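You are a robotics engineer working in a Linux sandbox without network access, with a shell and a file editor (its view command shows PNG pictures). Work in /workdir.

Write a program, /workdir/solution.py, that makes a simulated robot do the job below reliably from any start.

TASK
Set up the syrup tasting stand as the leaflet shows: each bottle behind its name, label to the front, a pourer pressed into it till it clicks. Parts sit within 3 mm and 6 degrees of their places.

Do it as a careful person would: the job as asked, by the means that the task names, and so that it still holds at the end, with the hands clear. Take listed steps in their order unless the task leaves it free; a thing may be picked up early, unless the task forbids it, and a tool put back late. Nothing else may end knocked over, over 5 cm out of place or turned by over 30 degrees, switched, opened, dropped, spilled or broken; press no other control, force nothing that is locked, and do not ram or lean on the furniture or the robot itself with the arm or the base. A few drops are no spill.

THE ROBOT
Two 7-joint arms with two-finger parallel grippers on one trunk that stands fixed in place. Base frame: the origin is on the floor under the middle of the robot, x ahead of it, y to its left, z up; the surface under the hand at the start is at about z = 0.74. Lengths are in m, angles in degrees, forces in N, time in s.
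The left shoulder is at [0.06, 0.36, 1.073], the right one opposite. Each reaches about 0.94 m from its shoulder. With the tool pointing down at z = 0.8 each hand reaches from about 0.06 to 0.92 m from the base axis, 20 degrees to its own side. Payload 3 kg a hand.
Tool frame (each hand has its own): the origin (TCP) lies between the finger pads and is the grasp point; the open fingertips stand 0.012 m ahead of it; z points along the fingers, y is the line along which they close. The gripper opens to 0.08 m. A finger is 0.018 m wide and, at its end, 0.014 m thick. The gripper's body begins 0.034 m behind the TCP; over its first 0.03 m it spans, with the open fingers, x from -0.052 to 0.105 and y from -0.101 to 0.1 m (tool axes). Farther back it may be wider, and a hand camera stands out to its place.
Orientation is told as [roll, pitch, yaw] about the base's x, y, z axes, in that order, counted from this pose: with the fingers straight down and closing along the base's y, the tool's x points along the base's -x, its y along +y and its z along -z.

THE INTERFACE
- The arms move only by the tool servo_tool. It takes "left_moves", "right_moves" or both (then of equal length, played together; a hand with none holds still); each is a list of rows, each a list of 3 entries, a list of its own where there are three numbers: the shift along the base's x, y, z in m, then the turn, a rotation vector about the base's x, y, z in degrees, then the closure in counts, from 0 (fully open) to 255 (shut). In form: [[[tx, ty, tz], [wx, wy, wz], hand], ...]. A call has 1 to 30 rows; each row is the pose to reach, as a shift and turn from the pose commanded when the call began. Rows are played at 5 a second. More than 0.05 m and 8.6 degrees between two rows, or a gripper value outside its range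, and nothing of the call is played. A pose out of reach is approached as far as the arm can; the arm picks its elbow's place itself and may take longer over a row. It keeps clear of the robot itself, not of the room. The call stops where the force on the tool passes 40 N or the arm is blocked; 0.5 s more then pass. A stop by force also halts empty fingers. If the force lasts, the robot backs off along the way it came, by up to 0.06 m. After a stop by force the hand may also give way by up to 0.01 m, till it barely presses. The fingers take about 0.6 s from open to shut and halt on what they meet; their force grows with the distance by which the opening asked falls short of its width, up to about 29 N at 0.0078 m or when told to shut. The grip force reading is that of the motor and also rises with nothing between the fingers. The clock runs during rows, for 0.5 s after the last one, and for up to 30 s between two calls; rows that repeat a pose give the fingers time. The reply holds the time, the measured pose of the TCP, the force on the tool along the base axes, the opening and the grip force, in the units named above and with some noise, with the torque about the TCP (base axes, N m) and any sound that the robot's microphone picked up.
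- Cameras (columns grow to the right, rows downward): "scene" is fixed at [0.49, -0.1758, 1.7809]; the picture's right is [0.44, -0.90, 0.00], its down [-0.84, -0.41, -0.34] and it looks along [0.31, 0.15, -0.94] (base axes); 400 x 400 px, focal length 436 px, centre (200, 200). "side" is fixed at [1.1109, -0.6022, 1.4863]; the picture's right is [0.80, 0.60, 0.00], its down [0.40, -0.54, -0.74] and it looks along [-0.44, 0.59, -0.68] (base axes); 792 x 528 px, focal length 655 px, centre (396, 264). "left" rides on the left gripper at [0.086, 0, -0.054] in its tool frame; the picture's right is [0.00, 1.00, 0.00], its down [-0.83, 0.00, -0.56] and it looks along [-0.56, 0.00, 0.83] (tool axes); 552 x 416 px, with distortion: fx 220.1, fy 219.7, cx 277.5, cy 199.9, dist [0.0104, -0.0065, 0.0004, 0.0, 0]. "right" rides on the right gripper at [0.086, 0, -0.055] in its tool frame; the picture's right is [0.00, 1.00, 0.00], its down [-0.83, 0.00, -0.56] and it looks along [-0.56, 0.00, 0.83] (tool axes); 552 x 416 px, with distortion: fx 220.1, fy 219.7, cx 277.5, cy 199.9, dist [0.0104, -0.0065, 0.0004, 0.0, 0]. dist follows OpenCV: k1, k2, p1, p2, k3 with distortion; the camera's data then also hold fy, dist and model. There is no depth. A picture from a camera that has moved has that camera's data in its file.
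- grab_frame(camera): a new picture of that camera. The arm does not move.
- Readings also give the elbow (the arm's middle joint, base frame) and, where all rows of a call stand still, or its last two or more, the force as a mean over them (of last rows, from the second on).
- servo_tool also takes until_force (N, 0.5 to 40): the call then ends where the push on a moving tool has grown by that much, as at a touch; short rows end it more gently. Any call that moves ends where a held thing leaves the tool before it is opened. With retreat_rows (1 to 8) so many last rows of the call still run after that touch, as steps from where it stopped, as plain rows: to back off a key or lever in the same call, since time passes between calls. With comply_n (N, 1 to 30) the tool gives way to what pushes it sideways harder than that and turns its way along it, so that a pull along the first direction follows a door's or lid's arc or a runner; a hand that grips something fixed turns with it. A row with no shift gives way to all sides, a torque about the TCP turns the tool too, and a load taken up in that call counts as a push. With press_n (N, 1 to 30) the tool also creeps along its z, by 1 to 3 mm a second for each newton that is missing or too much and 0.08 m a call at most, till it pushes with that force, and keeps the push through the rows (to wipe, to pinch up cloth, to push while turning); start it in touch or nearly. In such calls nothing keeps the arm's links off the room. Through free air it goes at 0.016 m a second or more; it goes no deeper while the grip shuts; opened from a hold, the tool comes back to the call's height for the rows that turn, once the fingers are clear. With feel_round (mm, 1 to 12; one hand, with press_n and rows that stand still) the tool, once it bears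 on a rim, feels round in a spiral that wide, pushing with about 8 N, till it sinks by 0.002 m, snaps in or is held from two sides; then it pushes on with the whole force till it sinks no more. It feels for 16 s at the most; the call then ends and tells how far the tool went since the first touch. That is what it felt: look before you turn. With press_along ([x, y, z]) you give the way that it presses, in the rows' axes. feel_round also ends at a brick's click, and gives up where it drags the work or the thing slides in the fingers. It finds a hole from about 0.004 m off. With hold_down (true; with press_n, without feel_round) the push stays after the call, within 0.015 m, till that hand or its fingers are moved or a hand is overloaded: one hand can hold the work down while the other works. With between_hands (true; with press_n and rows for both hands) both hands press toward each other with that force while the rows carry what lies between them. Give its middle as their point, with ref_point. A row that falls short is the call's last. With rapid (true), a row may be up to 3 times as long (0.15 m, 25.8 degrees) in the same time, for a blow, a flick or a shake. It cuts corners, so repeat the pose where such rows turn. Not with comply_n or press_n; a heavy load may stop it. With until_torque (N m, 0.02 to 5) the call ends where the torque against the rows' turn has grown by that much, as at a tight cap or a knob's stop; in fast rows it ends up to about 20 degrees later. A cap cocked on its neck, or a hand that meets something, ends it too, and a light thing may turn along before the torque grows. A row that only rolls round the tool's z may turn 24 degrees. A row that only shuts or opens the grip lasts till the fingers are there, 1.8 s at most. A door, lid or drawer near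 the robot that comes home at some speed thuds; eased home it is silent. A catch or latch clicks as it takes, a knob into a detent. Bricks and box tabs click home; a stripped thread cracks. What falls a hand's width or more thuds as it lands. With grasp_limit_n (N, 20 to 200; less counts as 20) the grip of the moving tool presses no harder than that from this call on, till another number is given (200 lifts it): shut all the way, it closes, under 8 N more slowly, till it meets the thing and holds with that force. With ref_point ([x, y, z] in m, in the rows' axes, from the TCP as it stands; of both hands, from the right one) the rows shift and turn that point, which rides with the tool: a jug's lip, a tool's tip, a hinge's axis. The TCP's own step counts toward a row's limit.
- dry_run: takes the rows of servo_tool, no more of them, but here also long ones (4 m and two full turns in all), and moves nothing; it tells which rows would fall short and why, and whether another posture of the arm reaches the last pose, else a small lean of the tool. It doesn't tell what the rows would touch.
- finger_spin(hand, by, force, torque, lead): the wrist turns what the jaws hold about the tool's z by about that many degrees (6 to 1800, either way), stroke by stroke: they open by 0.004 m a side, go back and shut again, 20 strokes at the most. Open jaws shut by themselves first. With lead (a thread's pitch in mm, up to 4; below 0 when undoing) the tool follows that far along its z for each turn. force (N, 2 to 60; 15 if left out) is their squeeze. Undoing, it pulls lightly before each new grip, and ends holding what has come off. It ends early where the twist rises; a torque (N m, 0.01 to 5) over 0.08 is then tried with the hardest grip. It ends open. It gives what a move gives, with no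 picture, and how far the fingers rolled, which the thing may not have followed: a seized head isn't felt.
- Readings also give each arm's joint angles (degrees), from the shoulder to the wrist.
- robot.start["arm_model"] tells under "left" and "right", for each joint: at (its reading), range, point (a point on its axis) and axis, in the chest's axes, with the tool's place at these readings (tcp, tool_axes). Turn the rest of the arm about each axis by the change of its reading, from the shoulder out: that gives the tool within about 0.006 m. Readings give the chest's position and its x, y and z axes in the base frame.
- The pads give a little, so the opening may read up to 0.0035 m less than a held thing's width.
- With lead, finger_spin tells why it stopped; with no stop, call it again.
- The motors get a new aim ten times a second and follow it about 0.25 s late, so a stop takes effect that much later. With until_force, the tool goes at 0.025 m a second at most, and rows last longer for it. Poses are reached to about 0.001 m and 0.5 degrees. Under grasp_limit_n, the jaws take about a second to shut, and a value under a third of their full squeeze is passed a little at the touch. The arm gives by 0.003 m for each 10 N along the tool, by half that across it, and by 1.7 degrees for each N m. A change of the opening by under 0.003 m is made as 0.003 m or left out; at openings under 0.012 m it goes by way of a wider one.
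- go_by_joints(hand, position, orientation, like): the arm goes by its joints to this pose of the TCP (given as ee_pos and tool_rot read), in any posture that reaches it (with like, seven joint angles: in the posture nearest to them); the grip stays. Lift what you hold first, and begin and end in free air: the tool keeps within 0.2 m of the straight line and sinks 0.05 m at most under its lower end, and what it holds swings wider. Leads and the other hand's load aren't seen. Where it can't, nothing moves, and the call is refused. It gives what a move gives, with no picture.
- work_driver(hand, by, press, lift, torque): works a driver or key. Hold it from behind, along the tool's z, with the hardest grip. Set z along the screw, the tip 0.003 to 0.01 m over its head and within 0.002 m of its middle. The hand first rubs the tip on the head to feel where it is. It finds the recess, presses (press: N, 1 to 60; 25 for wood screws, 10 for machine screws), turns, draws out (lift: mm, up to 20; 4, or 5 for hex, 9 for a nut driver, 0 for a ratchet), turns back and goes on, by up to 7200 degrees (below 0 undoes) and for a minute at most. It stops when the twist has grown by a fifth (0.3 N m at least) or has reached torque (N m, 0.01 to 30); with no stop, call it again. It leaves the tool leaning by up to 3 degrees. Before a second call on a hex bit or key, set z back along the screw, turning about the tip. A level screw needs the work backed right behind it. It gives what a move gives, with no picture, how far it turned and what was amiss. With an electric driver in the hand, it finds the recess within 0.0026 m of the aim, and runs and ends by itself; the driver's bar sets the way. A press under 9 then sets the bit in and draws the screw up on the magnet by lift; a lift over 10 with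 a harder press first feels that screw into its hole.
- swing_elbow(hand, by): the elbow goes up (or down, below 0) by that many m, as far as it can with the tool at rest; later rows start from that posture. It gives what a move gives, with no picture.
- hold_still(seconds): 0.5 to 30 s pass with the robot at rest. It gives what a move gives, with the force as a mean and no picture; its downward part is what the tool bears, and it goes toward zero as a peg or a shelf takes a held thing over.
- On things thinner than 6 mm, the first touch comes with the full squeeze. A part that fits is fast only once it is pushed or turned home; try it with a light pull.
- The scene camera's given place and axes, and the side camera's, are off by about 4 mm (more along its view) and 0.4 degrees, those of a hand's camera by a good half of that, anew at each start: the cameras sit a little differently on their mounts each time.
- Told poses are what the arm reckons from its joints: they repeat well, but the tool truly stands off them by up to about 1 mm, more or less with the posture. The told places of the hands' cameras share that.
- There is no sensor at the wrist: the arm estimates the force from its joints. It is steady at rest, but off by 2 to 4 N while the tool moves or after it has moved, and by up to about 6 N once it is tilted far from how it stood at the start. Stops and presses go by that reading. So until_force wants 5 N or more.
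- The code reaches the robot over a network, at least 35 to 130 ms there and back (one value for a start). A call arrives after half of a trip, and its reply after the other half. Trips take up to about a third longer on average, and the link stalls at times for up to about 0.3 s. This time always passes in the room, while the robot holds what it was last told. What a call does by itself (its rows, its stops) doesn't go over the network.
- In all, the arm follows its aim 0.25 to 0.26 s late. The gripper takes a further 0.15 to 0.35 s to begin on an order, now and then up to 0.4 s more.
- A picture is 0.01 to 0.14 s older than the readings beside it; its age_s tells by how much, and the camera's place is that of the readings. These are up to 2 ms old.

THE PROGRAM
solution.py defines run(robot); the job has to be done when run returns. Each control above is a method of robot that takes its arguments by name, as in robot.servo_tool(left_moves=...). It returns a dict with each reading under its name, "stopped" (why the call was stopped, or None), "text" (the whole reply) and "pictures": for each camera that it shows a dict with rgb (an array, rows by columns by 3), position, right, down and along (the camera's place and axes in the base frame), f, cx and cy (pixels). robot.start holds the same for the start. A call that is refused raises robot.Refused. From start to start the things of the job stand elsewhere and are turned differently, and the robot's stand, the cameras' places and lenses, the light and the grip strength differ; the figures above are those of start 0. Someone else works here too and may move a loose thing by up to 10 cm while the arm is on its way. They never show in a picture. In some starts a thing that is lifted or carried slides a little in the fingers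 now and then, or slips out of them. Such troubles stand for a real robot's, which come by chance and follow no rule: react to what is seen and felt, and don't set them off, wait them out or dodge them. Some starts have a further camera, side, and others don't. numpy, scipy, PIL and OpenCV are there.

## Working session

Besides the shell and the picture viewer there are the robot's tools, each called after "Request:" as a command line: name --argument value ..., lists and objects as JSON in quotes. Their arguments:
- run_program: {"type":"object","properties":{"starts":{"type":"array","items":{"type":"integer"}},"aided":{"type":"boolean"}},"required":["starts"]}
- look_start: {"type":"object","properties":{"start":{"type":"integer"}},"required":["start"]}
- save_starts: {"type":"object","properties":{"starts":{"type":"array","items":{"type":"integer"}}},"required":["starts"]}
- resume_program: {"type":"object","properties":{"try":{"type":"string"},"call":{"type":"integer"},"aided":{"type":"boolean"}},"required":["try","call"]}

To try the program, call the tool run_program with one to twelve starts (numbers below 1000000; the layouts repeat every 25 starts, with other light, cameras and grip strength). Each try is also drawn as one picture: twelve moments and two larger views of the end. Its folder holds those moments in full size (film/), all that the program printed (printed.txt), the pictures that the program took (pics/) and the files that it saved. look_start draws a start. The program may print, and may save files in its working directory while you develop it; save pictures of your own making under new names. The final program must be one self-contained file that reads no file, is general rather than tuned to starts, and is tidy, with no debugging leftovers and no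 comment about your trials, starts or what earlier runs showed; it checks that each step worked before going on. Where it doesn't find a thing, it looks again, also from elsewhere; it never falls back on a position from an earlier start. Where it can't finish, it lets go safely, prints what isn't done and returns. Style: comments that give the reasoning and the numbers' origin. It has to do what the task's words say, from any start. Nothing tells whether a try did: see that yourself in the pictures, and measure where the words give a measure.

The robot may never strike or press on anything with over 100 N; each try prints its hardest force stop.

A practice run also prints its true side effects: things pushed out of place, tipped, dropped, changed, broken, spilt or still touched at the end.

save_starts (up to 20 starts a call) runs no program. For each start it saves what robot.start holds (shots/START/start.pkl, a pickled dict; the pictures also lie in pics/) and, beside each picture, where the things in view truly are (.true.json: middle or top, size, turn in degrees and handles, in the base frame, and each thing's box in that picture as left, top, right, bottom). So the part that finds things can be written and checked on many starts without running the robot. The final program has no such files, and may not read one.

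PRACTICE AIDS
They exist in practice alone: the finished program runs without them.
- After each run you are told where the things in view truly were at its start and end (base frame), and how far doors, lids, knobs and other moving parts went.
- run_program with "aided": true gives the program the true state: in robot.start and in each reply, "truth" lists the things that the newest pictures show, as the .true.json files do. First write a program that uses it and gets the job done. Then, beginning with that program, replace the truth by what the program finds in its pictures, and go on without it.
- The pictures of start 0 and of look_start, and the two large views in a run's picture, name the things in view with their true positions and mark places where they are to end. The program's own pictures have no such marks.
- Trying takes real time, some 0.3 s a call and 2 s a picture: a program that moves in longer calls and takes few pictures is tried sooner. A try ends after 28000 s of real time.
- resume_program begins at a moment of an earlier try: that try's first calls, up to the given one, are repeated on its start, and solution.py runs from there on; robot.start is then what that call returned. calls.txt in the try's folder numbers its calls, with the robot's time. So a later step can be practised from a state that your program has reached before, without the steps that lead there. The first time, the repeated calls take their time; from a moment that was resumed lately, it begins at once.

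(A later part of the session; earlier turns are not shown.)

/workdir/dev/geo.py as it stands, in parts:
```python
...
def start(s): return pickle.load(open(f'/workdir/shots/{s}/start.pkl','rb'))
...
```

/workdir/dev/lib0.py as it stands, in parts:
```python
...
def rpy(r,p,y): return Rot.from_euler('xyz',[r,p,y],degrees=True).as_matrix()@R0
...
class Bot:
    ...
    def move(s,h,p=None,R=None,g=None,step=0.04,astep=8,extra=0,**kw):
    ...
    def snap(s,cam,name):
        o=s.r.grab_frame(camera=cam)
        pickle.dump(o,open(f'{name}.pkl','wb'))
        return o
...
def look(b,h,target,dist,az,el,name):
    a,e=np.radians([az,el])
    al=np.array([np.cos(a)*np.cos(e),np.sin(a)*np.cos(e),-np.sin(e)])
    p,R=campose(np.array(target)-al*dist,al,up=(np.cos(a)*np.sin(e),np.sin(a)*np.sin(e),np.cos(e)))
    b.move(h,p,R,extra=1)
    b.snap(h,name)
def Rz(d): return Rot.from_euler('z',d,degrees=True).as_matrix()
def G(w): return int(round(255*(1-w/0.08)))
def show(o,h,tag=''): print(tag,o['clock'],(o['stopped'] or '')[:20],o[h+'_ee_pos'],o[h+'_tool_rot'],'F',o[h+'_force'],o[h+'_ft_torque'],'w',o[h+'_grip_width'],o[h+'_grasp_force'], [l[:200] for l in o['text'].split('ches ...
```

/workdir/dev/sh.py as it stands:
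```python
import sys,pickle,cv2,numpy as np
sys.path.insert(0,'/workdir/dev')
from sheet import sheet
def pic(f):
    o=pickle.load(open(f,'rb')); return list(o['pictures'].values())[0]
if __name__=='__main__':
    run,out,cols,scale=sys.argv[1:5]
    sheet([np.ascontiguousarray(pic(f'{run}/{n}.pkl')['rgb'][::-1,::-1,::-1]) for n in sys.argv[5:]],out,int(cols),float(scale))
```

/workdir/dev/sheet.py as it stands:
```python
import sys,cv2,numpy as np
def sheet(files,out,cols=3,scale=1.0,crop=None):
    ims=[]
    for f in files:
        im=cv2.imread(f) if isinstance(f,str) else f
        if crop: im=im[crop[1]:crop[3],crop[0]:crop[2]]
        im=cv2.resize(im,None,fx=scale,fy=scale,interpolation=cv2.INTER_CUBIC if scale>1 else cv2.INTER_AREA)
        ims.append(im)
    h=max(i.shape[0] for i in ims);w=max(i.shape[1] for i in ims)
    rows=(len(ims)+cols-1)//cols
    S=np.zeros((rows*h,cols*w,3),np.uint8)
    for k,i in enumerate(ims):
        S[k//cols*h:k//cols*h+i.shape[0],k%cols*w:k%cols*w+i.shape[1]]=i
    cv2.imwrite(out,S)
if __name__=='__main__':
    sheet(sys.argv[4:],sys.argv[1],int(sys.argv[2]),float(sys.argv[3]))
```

View /workdir/v/a.png

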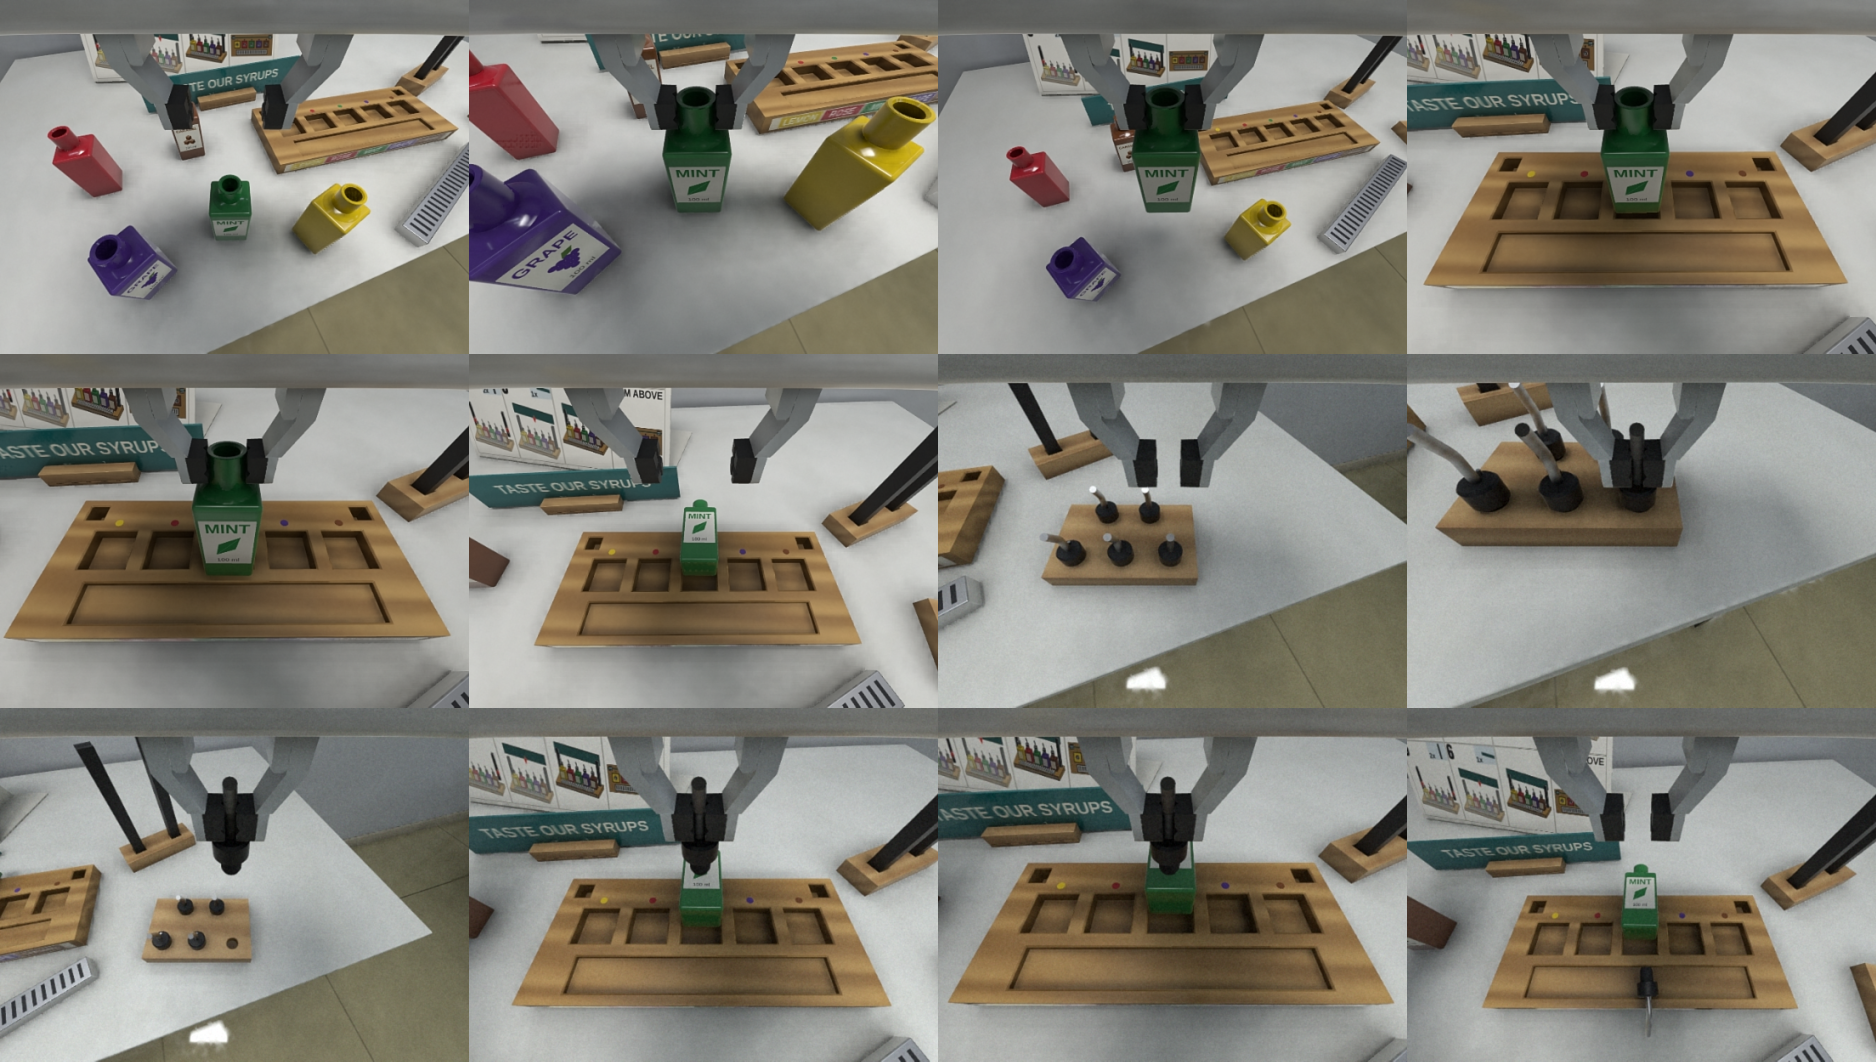

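View /workdir/v/b.png

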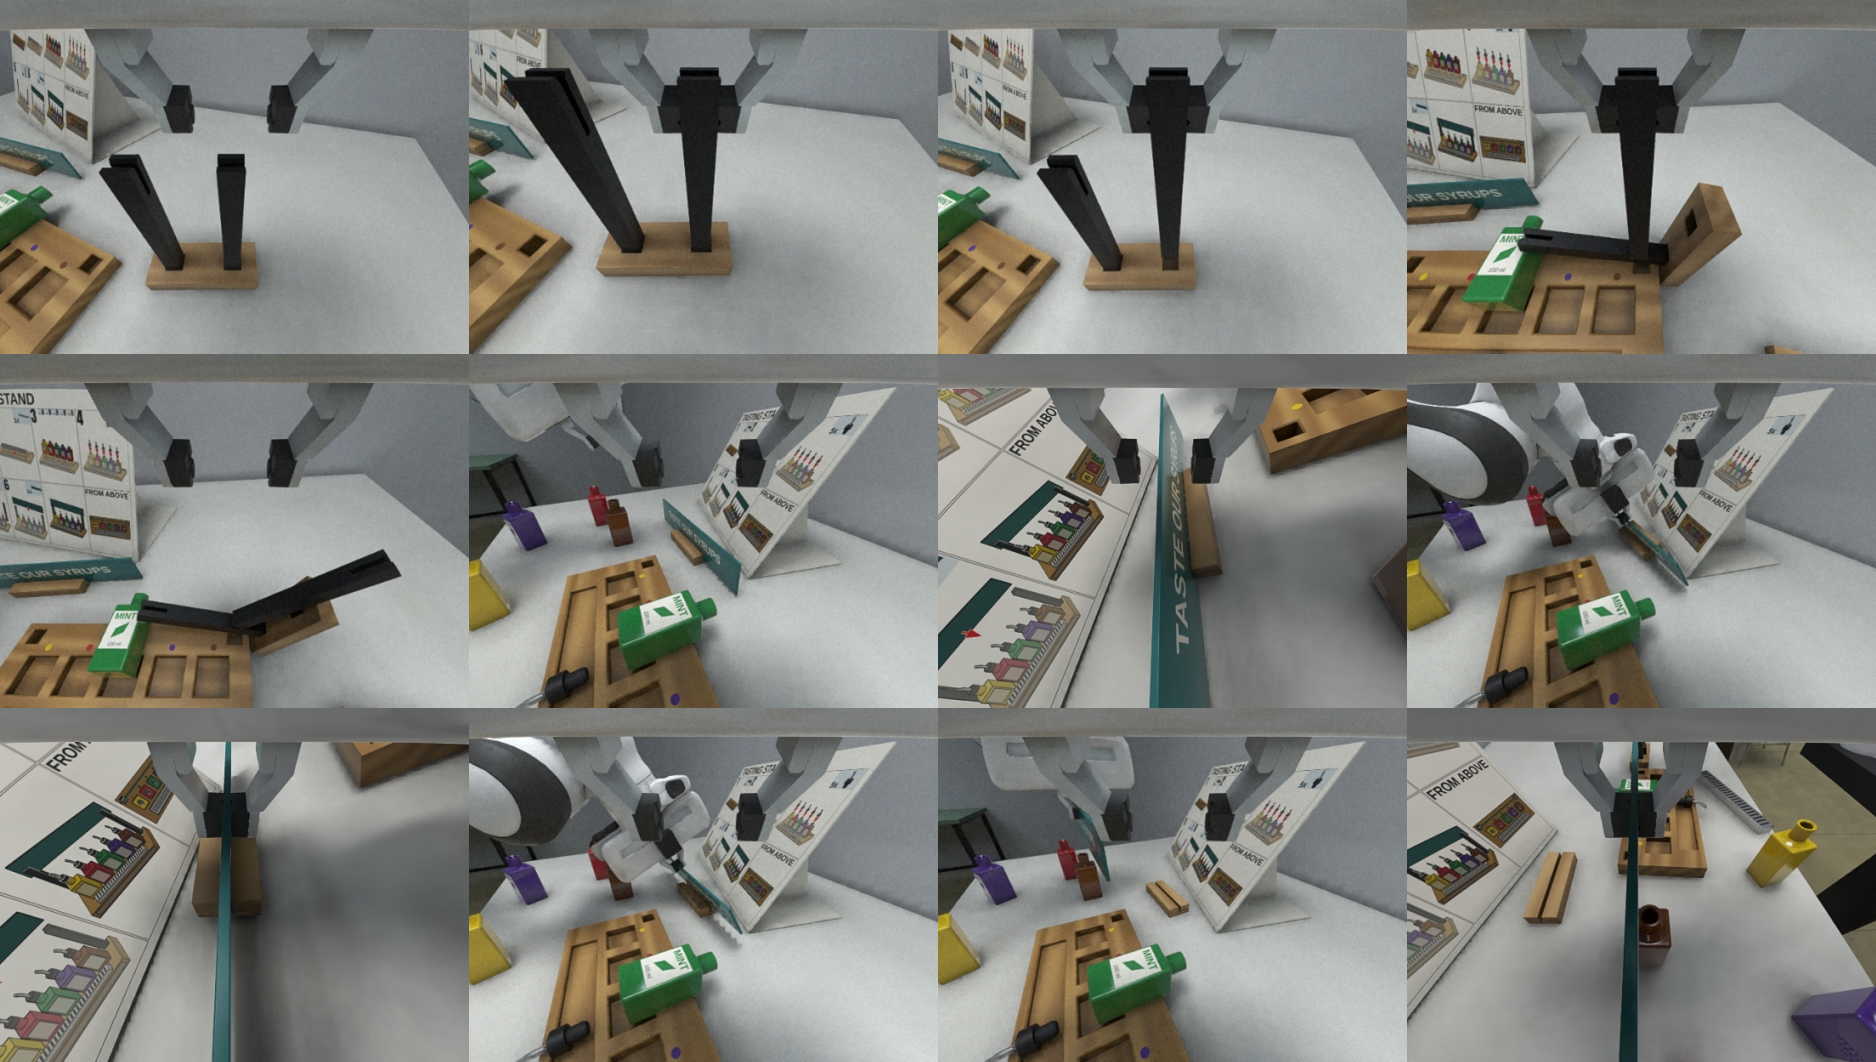

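```bash
cd /workdir; cat > /tmp/body.py <<'E'
def run(robot):
    b=Bot(robot)
    T=robot.start['truth']
    if isinstance(T,dict): T=T['things']
    get=lambda n:[t for t in T if n in t['name']]
    o=robot.dry_run(left_moves=[[[.1,0,0],[0,0,0],0],[[.4,0,0],[0,0,0],0],[[.1,0,0],[0,0,170],0]]);print(o)
    o=robot.dry_run(left_moves=[[[.1,0,0],[0,0,0],0]]);print(o)
    B=np.array(get('base')[0]['centre']);B[2]=.766;yb=get('base')[0]['yaw'];RB=Rz(yb)
    h='left'
    b.move('right',[0.55,-0.35,1.05])
    m=get('mint')[0];p=np.array(m['centre']);p[2]=.808
    b.move(h,p+[0,0,.12],rpy(0,0,m['yaw']),g=G(.05))
    b.move(h,p+[0,0,.06],extra=1);b.snap(h,'m0')
    b.move(h,p,step=.02)
    show(b.move(h,g=255,extra=5),h,'grip');b.snap(h,'m2')
    show(b.move(h,p+[0,0,.11],step=.02,extra=3),h,'lift');b.snap(h,'m3')
    q=B+RB@[0,.006,.068]
    b.move(h,q+[0,0,.09],rpy(0,0,yb))
    show(b.move(h,q+[0,0,.006],extra=3),h,'above');b.snap(h,'m4')
    for d in ([.002,0],[-.002,0],[0,.002],[0,-.002],[.003,0],[-.003,0],[0,.003],[0,-.003],[0,0]):
        b.move(h,q+RB@[*d,.004])
        show(b.move(h,q+RB@[*d,-.016],step=.003,until_force=7),h,f'ins {d}')
        if d!=[0,0]: b.move(h,b.p[h]*[1,1,0]+[0,0,q[2]+.004],step=.01)
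    b.snap(h,'m5')
    b.move(h,g=G(.05),extra=3);b.move(h,b.p[h]+[0,0,.08]);b.snap(h,'m6')
    m=get('lemon')[0];p=np.array(m['centre']);p[2]=.835
    b.move(h,p+[0,0,.1],rpy(0,0,m['yaw']+90),g=G(.04))
    b.move(h,p,step=.02);b.move(h,g=255,extra=5)
    b.move(h,p+[0,0,.2]);b.snap(h,'l0')
    b.move(h,None,rpy(0,-30,m['yaw']+90),extra=3);b.snap(h,'l1')
    b.move(h,None,rpy(0,-60,m['yaw']+90),extra=3);b.snap(h,'l2')
    b.move(h,None,rpy(0,0,m['yaw']+90),extra=3);b.snap(h,'l3')
    q=B+RB@[-.056,.006,.095]
    b.move(h,q+[0,0,.15],rpy(0,0,yb+90))
    b.move(h,q+[0,0,.004],extra=1);b.snap(h,'l4')
    show(b.move(h,q+[0,0,-.016],step=.003,until_force=7),h,'ins')
    b.move(h,g=G(.04),extra=3);b.move(h,b.p[h]+[0,0,.08]);b.snap(h,'l5')
    b.move(h,[.5,.4,1.05],rpy(0,0,0))
    h='right'
    for i,(z,w,qx) in enumerate([(.7895,.012,0),(.776,.03,-.056)]):
        pr=sorted(get('syrup'),key=lambda t:t['centre'][0])[i];p=np.array(pr['centre']);p[2]=z
        tilt=-12*i
        b.move(h,p*[1,1,0]+[0,0,.97],rpy(0,0,pr['yaw']+90),g=G(w))
        b.move(h,p+[0,0,.05],rpy(0,tilt,pr['yaw']+90),extra=1);b.snap(h,f'p0{i}')
        b.move(h,p+[0,0,.002*i],step=.01)
        show(b.move(h,g=255,extra=5),h,'grip');b.snap(h,f'p1{i}')
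        b.move(h,b.p[h]+[0,0,.02],step=.005)
        b.move(h,b.p[h]*[1,1,0]+[0,0,.95]);b.snap(h,f'p2{i}')
        q=B+RB@[qx,.006,0];q[2]=.852+z-.748+.002*i
        b.move(h,q+[0,0,.06],rpy(0,tilt,yb+90))
        show(b.move(h,q+[0,0,.008],extra=3),h,'above');b.snap(h,f'p3{i}')
        for k in range(18):
            show(b.move(h,q+[0,0,-.002-.0015*k],extra=2),h,f'press {k}')
            if b.last[h+'_force'][2]>30 or b.last['stopped']:break
        show(b.move(h,b.p[h]+[0,0,.003],extra=2),h,'relax')
        b.snap(h,f'p4{i}')
        b.move(h,g=G(w),extra=3);b.move(h,b.p[h]+[0,0,.06]);b.snap(h,f'p5{i}')
    po=sorted(get('post'),key=lambda t:t['centre'][1])[1];p=np.array(po['centre']);p[2]=.908
    b.move(h,[.7,-.2,1.0])
    b.move(h,p+[0,0,.05],rpy(0,-10,po['yaw']+90),g=G(.04),extra=1);b.snap(h,'s0')
    b.move(h,p,step=.02)
    show(b.move(h,g=255,extra=5),h,'grip');b.snap(h,'s1')
    show(b.move(h,p+[0,0,.05],step=.008,extra=3),h,'lift');b.snap(h,'s2')
    q=B+RB@[.14,.05,0];q[2]=.908+.02
    b.move(h,q+[0,0,.03],rpy(0,-10,yb+90))
    show(b.move(h,q+[0,0,.006],extra=3),h,'above');b.snap(h,'s3')
    show(b.move(h,q+[0,0,-.024],step=.003,until_force=7),h,'ins');b.snap(h,'s4')
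    b.move(h,g=G(.04),extra=3);b.move(h,b.p[h]+[0,0,.06]);b.snap(h,'s5')
    b.move(h,[.72,-.25,1.0],rpy(0,0,0))
    look(b,h,q*[1,1,0]+[0,0,.9],.14,85,25,'s6')
    b.move(h,[.6,-.25,1.0],rpy(0,0,0))
    look(b,h,[.75,0,.86],.18,20,20,'s7')
    g=get('grid')[0];p=np.array(g['centre']);p[2]=.758
    b.move(h,p+[0,0,.2],rpy(0,0,g['yaw']),g=G(.045))
    b.move(h,p+[0,0,.06],extra=1);b.snap(h,'g0')
    b.move(h,p,step=.02);show(b.move(h,g=255,extra=5),h,'grip');b.snap(h,'g1')
    show(b.move(h,p+[0,0,.05],step=.02,extra=3),h,'lift');b.snap(h,'g2')
E
cat dev/lib0.py /tmp/body.py > solution.py
```

```text
(no output)
```

Request:
run_program --starts '[5]' --aided true

```text
start 5: the program ran to its end; ended at 201 s after 159 calls; force stops 1, the hardest at 40 N; side effects: ts tray is still touched; picture: runs/008_start5/film.png
truly, at the start (base frame, m): tasting stand base middle [0.748, -0.009, 0.753], turned -95.0 degrees; lemon taster bottle middle [0.597, 0.154, 0.789], turned -74.0 degrees; rose taster bottle middle [0.762, 0.4, 0.789], turned 89.0 degrees; mint taster bottle middle [0.64, 0.25, 0.789], turned -109.0 degrees; grape taster bottle middle [0.617, 0.35, 0.789], turned -61.0 degrees; caramel taster bottle middle [0.79, 0.269, 0.789], turned -92.0 degrees; sign post middle [0.819, -0.25, 0.833], turned -72.0 degrees; sign post middle [0.841, -0.316, 0.833], turned -72.0 degrees; drip grid middle [0.591, -0.064, 0.748], turned 109.0 degrees; tasting sign middle [0.911, 0.168, 0.775], turned -91.0 degrees; syrup pourer middle [0.628, -0.272, 0.779], turned -108.0 degrees; syrup pourer middle [0.614, -0.315, 0.779], turned -108.0 degrees; syrup pourer middle [0.6, -0.357, 0.779], turned -108.0 degrees; syrup pourer middle [0.668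, -0.309, 0.779], turned -108.0 degrees; syrup pourer middle [0.654, -0.352, 0.779], turned -108.0 degrees; pourer block middle [0.638, -0.323, 0.75], turned -108.0 degrees
truly, at the end (base frame, m): tasting stand base middle [0.747, -0.009, 0.753], turned -95.0 degrees; lemon taster bottle middle [0.759, 0.046, 0.802], turned -95.0 degrees; rose taster bottle middle [0.762, 0.4, 0.789], turned 89.0 degrees; mint taster bottle middle [0.753, -0.009, 0.802], turned -95.0 degrees; grape taster bottle middle [0.617, 0.35, 0.789], turned -61.0 degrees; caramel taster bottle middle [0.79, 0.269, 0.789], turned -92.0 degrees; sign post middle [0.785, -0.153, 0.834], turned -95.0 degrees; sign post middle [0.841, -0.316, 0.833], turned -72.0 degrees; drip grid middle [0.591, -0.064, 0.798], turned 109.0 degrees; tasting sign middle [0.911, 0.168, 0.775], turned -91.0 degrees; syrup pourer middle [0.628, -0.272, 0.779], turned -108.0 degrees; syrup pourer middle [0.758, 0.046, 0.867], turned -95.0 degrees; syrup pourer middle [0.753, -0.009, 0.867], turned -95.0 degrees; syrup pourer middle [0.668, -0.309, 0.779], turned -108.0 degrees; syrup pourer middle [0.654, -0.352, 0.779], turned -108.0 degrees; pourer block middle [0.638, -0.322, 0.75], turned -108.0 degrees
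o far: 1, the hardest at 40 N']
press 8 148.3  [0.7595, 0.0467, 0.8667] [-0.2, -12.1, -5.1] F [0.2, -0.3, 0.3] [-0.02, 0.19, -0.05] w 0.0205 34.4 ['stops so far: 1, the hardest at 40 N']
press 9 149.5  [0.7593, 0.0467, 0.8662] [-0.2, -12.1, -5.1] F [-0.3, -0.7, 1.8] [-0.02, 0.14, -0.05] w 0.0205 33.5 ['stops so far: 1, the hardest at 40 N']
press 10 150.7  [0.7593, 0.0468, 0.8662] [-0.2, -12.1, -5.1] F [-0.7, -1.0, 3.4] [-0.02, 0.13, -0.05] w 0.0205 33.9 ['stops so far: 1, the hardest at 40 N']
press 11 151.9  [0.7594, 0.047, 0.8661] [-0.1, -12.2, -5.1] F [-1.8, -1.6, 6.6] [-0.04, 0.16, -0.05] w 0.0205 33.9 ['stops so far: 1, the hardest at 40 N']
STOP/short right 0.0042
press 12 153.1  [0.7593, 0.0469, 0.8661] [-0.1, -12.2, -5.1] F [-1.6, -0.6, 7.7] [-0.04, 0.15, -0.04] w 0.0205 34.0 ['stops so far: 1, the hardest at 40 N']
STOP/short right 0.0054
press 13 154.3  [0.7595, 0.0474, 0.8657] [0.0, -12.4, -5.1] F [-3.6, -2.2, 16.0] [-0.08, 0.26, -0.02] w 0.0205 34.1 ['stops so far: 1, the hardest at 40 N']
STOP/short right 0.0058
press 14 155.4  [0.7591, 0.0469, 0.8648] [0.2, -12.6, -5.1] F [-3.8, -1.4, 21.8] [-0.13, 0.17, -0.09] w 0.0205 33.9 ['heard: snap', 'stops so far: 1, the hardest at 40 N']
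STOP/short right 0.0074
press 15 156.6  [0.7593, 0.0471, 0.8648] [0.2, -12.9, -5.2] F [-6.7, -3.5, 33.3] [-0.28, 0.21, -0.1] w 0.0205 34.1 ['stops so far: 1, the hardest at 40 N']
relax 157.8  [0.7593, 0.047, 0.8648] [0.2, -12.9, -5.1] F [-5.7, -2.7, 28.8] [-0.23, 0.16, -0.11] w 0.0205 33.7 ['stops so far: 1, the hardest at 40 N']
STOP/short right 0.0237
grip 169.5  [0.8188, -0.2495, 0.908] [-0.2, -10.1, 18.1] F [0.5, 0.2, -1.0] [0.0, 0.11, -0.18] w 0.0179 33.9 ['stops so far: 1, the hardest at 40 N']
lift 172.2  [0.8189, -0.2497, 0.9578] [-0.2, -10.1, 18.1] F [-0.2, 0.9, -0.7] [-0.18, 0.15, -0.17] w 0.0179 34.4 ['stops so far: 1, the hardest at 40 N']
above 174.8  [0.7851, -0.1526, 0.9338] [-0.3, -10.1, -4.9] F [0.8, 0.1, -1.6] [-0.08, 0.23, -0.14] w 0.0179 34.1 ['stops so far: 1, the hardest at 40 N']
ins 178.0 stopped in row 11 (r [0.7852, -0.1523, 0.9091] [-0.3, -10.1, -4.9] F [0.6, 1.5, -0.4] [-0.2, 0.09, -0.17] w 0.0179 34.0 ['stops so far: 1, the hardest at 40 N']
grip 199.4  [0.5911, -0.0645, 0.7577] [0.2, 0.2, 109.1] F [0.3, 0.2, 0.4] [-0.19, 0.1, -0.02] w 0.0294 33.7 ['stops so far: 1, the hardest at 40 N']
lift 201.3  [0.5912, -0.0643, 0.8077] [0.1, 0.2, 109.1] F [0.8, -0.1, -2.1] [-0.02, 0.1, -0.16] w 0.0294 34.4 ['stops so far: 1, the hardest at 40 N']
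```

```bash
cd /workdir; head -n 42 runs/008_start5/printed.txt | cut -c1-900
```

```text
{'stopped': None, 'text': 'left hand would fall short: row 2, 3 (row 2: the arm is stretched; short by 0.086 m and 0.0 degrees; another posture of the arm reaches the last pose)', 'left hand would fall short': 'row 2, 3 (row 2: the arm is stretched; short by 0.086 m and 0.0 degrees; another posture of the arm reaches the last pose)', 'truth': [{'name': 'tasting stand base', 'centre': [0.748, -0.009, 0.753], 'size': [0.32, 0.136, 0.026], 'yaw': -95.0, 'tilt': 0, 'foot_top_z': [0.74, 0.766]}, {'name': 'lemon taster bottle', 'centre': [0.597, 0.154, 0.789], 'size': [0.04, 0.04, 0.098], 'yaw': -74.0, 'tilt': 0, 'foot_top_z': [0.74, 0.838]}, {'name': 'rose taster bottle', 'centre': [0.762, 0.4, 0.789], 'size': [0.04, 0.04, 0.098], 'yaw': 89.0, 'tilt': 0, 'foot_top_z': [0.74, 0.838]}, {'name': 'mint taster bottle', 'centre': [0.64, 0.25, 0.789], 'size': [0.04, 0.04, 0.098], 'yaw': -109.0, 'til
{'stopped': None, 'text': 'every row is in reach', 'every row is in reach': '', 'truth': [{'name': 'tasting stand base', 'centre': [0.748, -0.009, 0.753], 'size': [0.32, 0.136, 0.026], 'yaw': -95.0, 'tilt': 0, 'foot_top_z': [0.74, 0.766]}, {'name': 'lemon taster bottle', 'centre': [0.597, 0.154, 0.789], 'size': [0.04, 0.04, 0.098], 'yaw': -74.0, 'tilt': 0, 'foot_top_z': [0.74, 0.838]}, {'name': 'rose taster bottle', 'centre': [0.762, 0.4, 0.789], 'size': [0.04, 0.04, 0.098], 'yaw': 89.0, 'tilt': 0, 'foot_top_z': [0.74, 0.838]}, {'name': 'mint taster bottle', 'centre': [0.64, 0.25, 0.789], 'size': [0.04, 0.04, 0.098], 'yaw': -109.0, 'tilt': 0, 'foot_top_z': [0.74, 0.838]}, {'name': 'grape taster bottle', 'centre': [0.617, 0.35, 0.789], 'size': [0.04, 0.04, 0.098], 'yaw': -61.0, 'tilt': 0, 'foot_top_z':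 [0.74, 0.838]}, {'name': 'caramel taster bottle', 'centre': [0.79, 0.269, 0.789], 'size
grip 9.8  [0.6399, 0.25, 0.8082] [-0.1, 0.0, -109.0] F [0.3, -3.2, 0.7] [0.23, 0.28, 0.01] w 0.0384 33.3 []
lift 12.3  [0.6397, 0.2499, 0.9181] [-0.1, 0.0, -109.0] F [0.7, -2.9, -1.5] [0.35, 0.27, -0.02] w 0.0384 33.8 []
above 16.3  [0.7538, -0.0095, 0.8401] [-0.1, 0.2, -95.2] F [0.2, -1.6, -2.5] [0.31, 0.11, -0.08] w 0.0384 33.8 []
ins [0.002, 0] 19.5 stopped in row 7 (le [0.7539, -0.0105, 0.8211] [-0.1, 0.0, -95.1] F [1.4, -1.9, 1.3] [0.32, 0.31, 0.17] w 0.0384 33.8 []
ins [-0.002, 0] 23.6 stopped in row 7 (le [0.7537, -0.009, 0.8211] [-0.1, -0.1, -95.0] F [1.0, -3.8, 1.0] [0.36, 0.27, 0.05] w 0.0384 34.3 []
ins [0, 0.002] 26.9 stopped in row 5 (le [0.7555, -0.0091, 0.8311] [-0.1, -0.1, -95.1] F [-0.1, -1.5, 1.2] [0.32, 0.36, -0.02] w 0.0384 33.7 []
ins [0, -0.002] 30.5  [0.7531, -0.0093, 0.821] [-0.1, 0.0, -95.1] F [-1.0, -0.4, 5.0] [0.38, 0.35, 0.1] w 0.0384 34.4 []
ins [0.003, 0] 34.0 stopped in row 5 (le [0.7551, -0.0113, 0.8317] [-0.1, 0.1, -95.1] F [0.6, -0.1, 0.6] [0.22, 0.24, 0.05] w 0.0384 34.0 []
ins [-0.003, 0] 38.1 stopped in row 7 (le [0.7533, -0.0088, 0.8212] [-0.1, -0.3, -95.1] F [-1.5, -4.2, 0.4] [0.13, -0.01, 0.1] w 0.0384 34.4 []
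ins [0, 0.003] 41.4 stopped in row 5 (le [0.7571, -0.0093, 0.8326] [-0.2, 0.0, -95.1] F [-0.8, -1.1, 0.2] [0.3, 0.15, -0.16] w 0.0384 34.0 []
ins [0, -0.003] 45.2 stopped in row 7 (le [0.7518, -0.0088, 0.8213] [-0.1, -0.1, -95.1] F [-0.2, -1.7, 2.1] [0.36, 0.0, 0.18] w 0.0384 33.8 []
ins [0, 0] 49.0  [0.7539, -0.0087, 0.8211] [-0.2, -0.1, -95.1] F [-0.3, -0.3, 4.9] [0.18, 0.3, 0.0] w 0.0384 34.2 []
ins 76.7 stopped in row 7 (le [0.7585, 0.0467, 0.8484] [-0.1, 0.1, -4.8] F [-0.5, -1.9, 0.7] [0.12, 0.0, 0.1] w 0.0208 33.4 []
grip 89.8  [0.5993, -0.3564, 0.7894] [-0.1, 0.1, -17.9] F [-0.5, -0.6, 1.3] [0.01, -0.04, -0.12] w 0.0061 33.5 []
above 97.3  [0.7541, -0.009, 0.9018] [0.0, 0.0, -5.1] F [0.7, 0.1, -0.4] [-0.13, 0.17, -0.08] w 0.0061 34.7 []
press 0 98.6  [0.7538, -0.0094, 0.8919] [0.0, 0.0, -5.1] F [0.7, 1.4, 0.0] [-0.22, 0.13, -0.17] w 0.0061 33.6 []
press 1 99.8  [0.7537, -0.0094, 0.8903] [0.0, 0.1, -5.1] F [0.6, 1.2, 0.6] [-0.2, 0.05, -0.19] w 0.0061 34.4 []
press 2 101.0  [0.7537, -0.0092, 0.8889] [0.0, 0.1, -5.1] F [0.5, 1.5, 0.5] [-0.22, 0.07, -0.2] w 0.0061 33.9 []
press 3 102.2  [0.7534, -0.009, 0.8868] [0.0, 0.1, -5.1] F [1.1, 0.9, 0.9] [-0.14, 0.21, -0.19] w 0.0061 34.4 []
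press 4 103.3  [0.7534, -0.0091, 0.8857] [0.0, 0.1, -5.1] F [0.5, 1.4, 1.1] [-0.2, 0.18, -0.18] w 0.0061 33.7 []
press 5 104.5  [0.7545, -0.0094, 0.8838] [0.0, 0.1, -5.1] F [0.4, 1.4, 1.5] [-0.14, 0.14, -0.19] w 0.0061 34.3 []
press 6 105.7  [0.7544, -0.0092, 0.8829] [0.0, 0.1, -5.1] F [0.4, 1.4, 1.2] [-0.15, 0.17, -0.2] w 0.0061 34.6 []
press 7 106.9  [0.7544, -0.0091, 0.8808] [0.0, 0.1, -5.1] F [0.4, 1.2, 1.2] [-0.09, 0.18, -0.15] w 0.0061 34.1 []
press 8 108.1  [0.7542, -0.0092, 0.8797] [0.0, 0.1, -5.1] F [0.3, 1.7, 1.4] [-0.12, 0.21, -0.16] w 0.0061 33.9 []
press 9 109.3  [0.7539, -0.0092, 0.8782] [0.0, 0.1, -5.1] F [-0.1, 1.5, 3.5] [-0.12, 0.23, -0.13] w 0.0061 34.4 []
press 10 110.5  [0.7537, -0.0091, 0.8781] [0.0, 0.1, -5.1] F [-0.7, 1.2, 5.6] [-0.12, 0.22, -0.13] w 0.0061 34.2 []
press 11 111.7  [0.7537, -0.009, 0.8781] [0.0, 0.0, -5.1] F [-1.0, 1.2, 7.1] [-0.14, 0.23, -0.14] w 0.0061 34.4 []
STOP/short right 0.0045
press 12 112.8  [0.7535, -0.0092, 0.878] [0.1, 0.0, -5.1] F [-1.5, 1.8, 10.0] [-0.11, 0.23, -0.14] w 0.0061 34.0 []
STOP/short right 0.0063
press 13 114.0  [0.7548, -0.0085, 0.8782] [0.1, -0.1, -5.1] F [-4.0, 0.2, 19.0] [-0.15, 0.32, -0.13] w 0.0061 34.0 []
STOP/short right 0.0069
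press 14 115.2  [0.7546, -0.0084, 0.8773] [0.3, -0.3, -5.1] F [-5.7, -0.3, 27.7] [-0.12, 0.37, -0.14] w 0.0061 34.3 ['heard: snap']
press 15 116.3 stopped in row 3 (ri [0.7553, -0.0089, 0.8773] [0.5, -0.4, -5.1] F [-1.8, -0.3, 5.9] [-0.12, 0.39, -0.15] w 0.0061 33.9 ['stops so far: 1, the hardest at 40 N']
relax 117.5  [0.7553, -0.0085, 0.8783] [0.3, -0.3, -5.1] F [-1.0, -0.1, -1.8] [-0.28, 0.33, -0.18] w 0.0061 33.3 ['stops so far: 1, the hardest at 40 N']
grip 130.1  [0.6148, -0.3146, 0.7767] [-0.1, -12.2, -18.1] F [-0.1, 0.6, 0.4] [-0.1, -0.04, -0.17] w 0.0205 34.1 ['stops so far: 1, the hardest at 40 N']
above 137.6  [0.7594, 0.0465, 0.8884] [-0.2, -12.1, -5.1] F [0.5, -0.3, 0.1] [0.02, 0.2, -0.07] w 0.0205 34.2 ['stops so far: 1, the hardest at 40 N']
press 0 138.9  [0.7594, 0.0464, 0.8784] [-0.2, -12.1, -5.1] F [0.1, 0.3, 0.4] [-0.02, 0.15, -0.1] w 0.0205 34.0 ['stops so far: 1, the hardest at 40 N']
press 1 140.0  [0.7596, 0.0464, 0.8774] [-0.2, -12.1, -5.1] F [0.7, 0.5, 1.0] [-0.06, 0.22, -0.13] w 0.0205 33.9 ['stops so far: 1, the hardest at 40 N']
press 2 141.2  [0.7594, 0.0466, 0.8755] [-0.2, -12.1, -5.1] F [0.7, 0.5, 0.8] [-0.08, 0.21, -0.13] w 0.0205 33.9 ['stops so far: 1, the hardest at 40 N']
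```

```bash
cd /workdir; python3 dev/sh.py runs/008_start5 v/a.png 4 0.85 m0 m2 m4 l0 l2 l3 p30 p40 p41 s3 g0 g2; python3 dev/sh.py runs/008_start5 v/b.png 2 1.6 s6 s7
```

```text
(no output)
```

View /workdir/v/a.png

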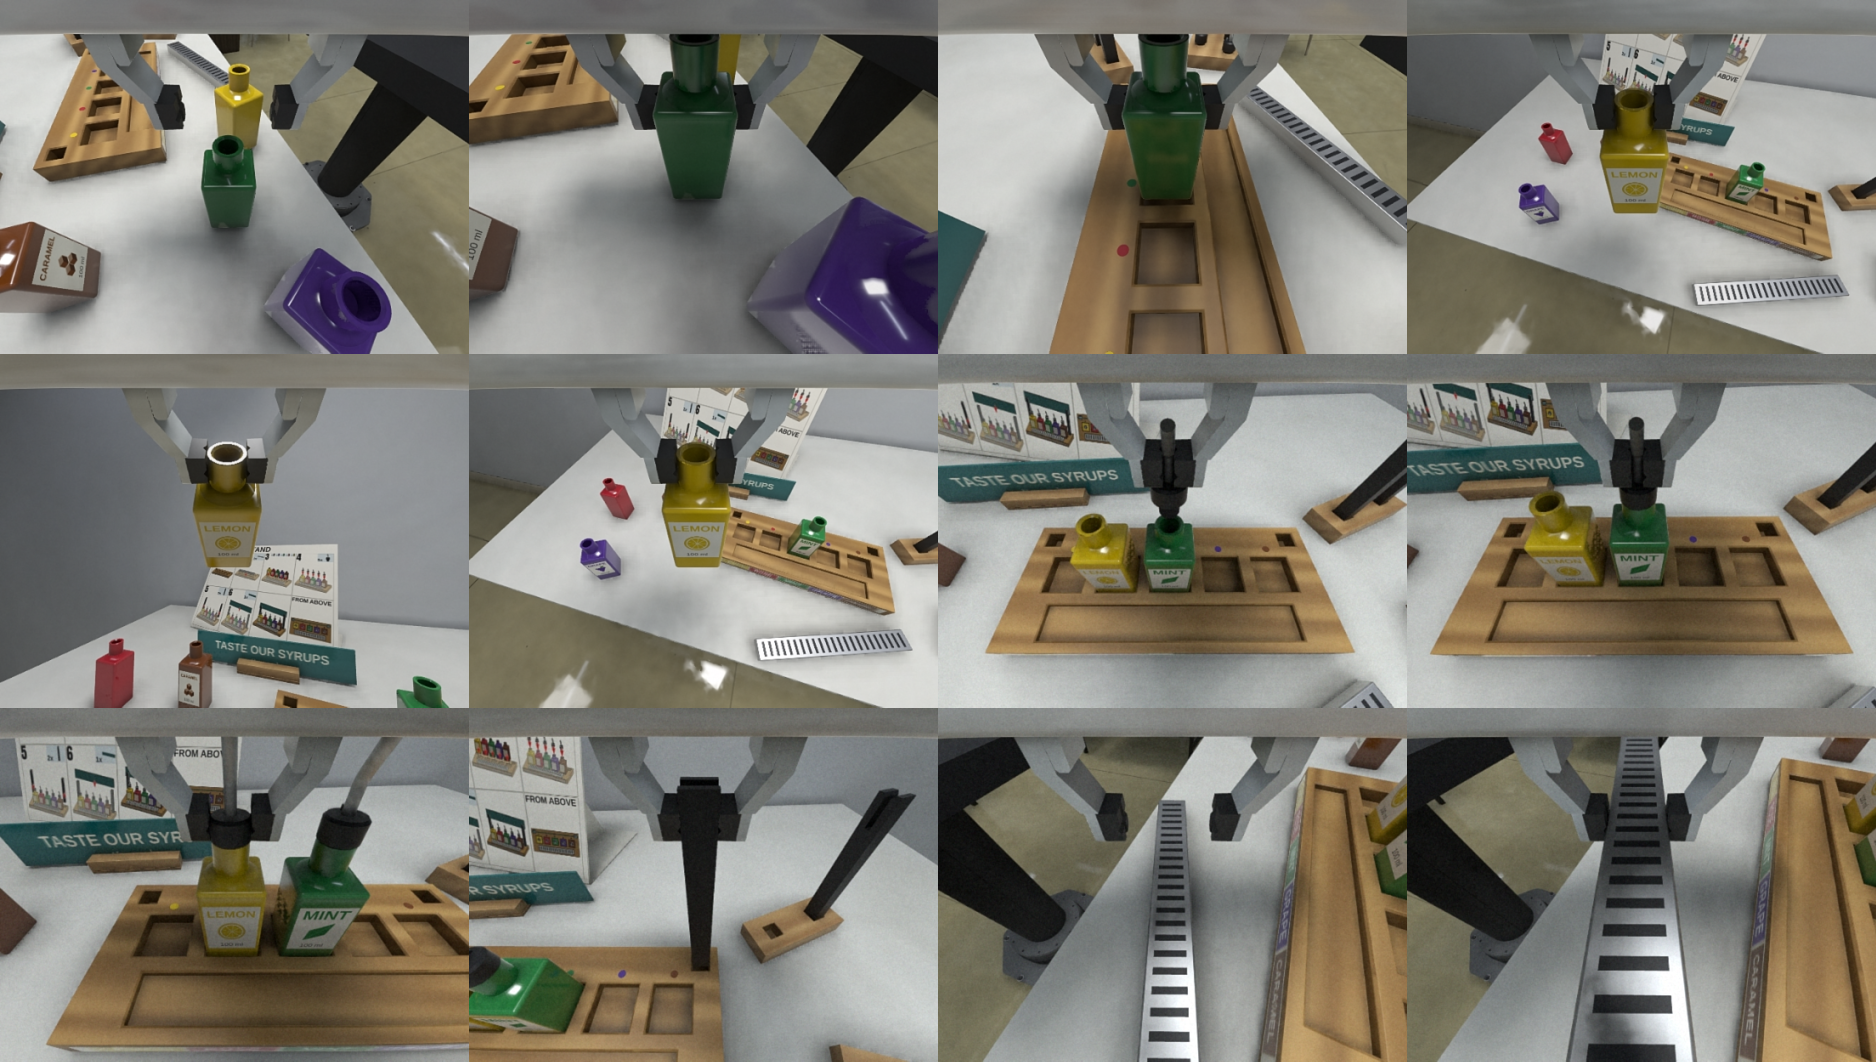

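View /workdir/v/b.png

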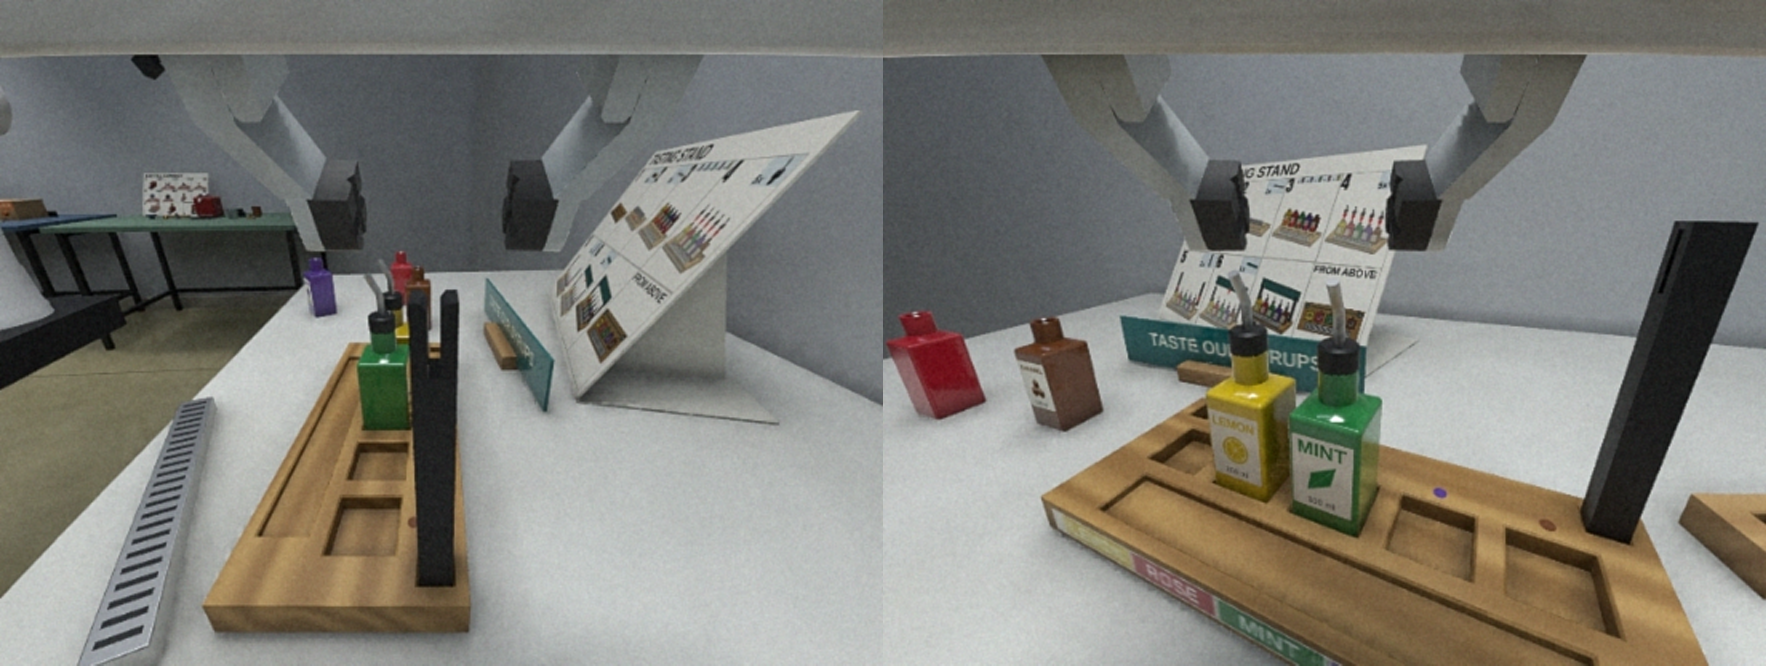

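```bash
cd /workdir; cat > /tmp/body.py <<'E'
def run(robot):
    b=Bot(robot)
    b.move('right',[0.45,-0.5,1.05],rpy(0,0,0))
    for h,s in(('left',1),('right',-1)):
        for i,(p,y) in enumerate([([.62,.30,1.02],0),([.66,.48,1.0],-75),([.66,.03,1.0],75),([.66,.03,1.0],-15),([.66,.03,1.0],-105)]):
            if i==0: b.move(h,[.56,.36*s,1.04],rpy(0,0,0))
            if i==2: b.move(h,[.66,.25*s,1.02],rpy(0,0,0))
            o=b.move(h,[p[0],p[1]*s,p[2]],rpy(0,0,y*s),extra=1,step=.05,astep=8.5)
            g=robot.grab_frame(camera=h);g['reading']={k:v for k,v in o.items() if k not in('pictures','truth')}
            pickle.dump(g,open(f'{h[0]}{i}.pkl','wb'))
            print(h,i,o[h+'_joint angles'])
        b.move(h,[0.45,0.5*s,1.05],rpy(0,0,0),step=.05)
    b.snap('scene','scene')
E
cat dev/lib0.py /tmp/body.py > solution.py
```

```text
(no output)
```

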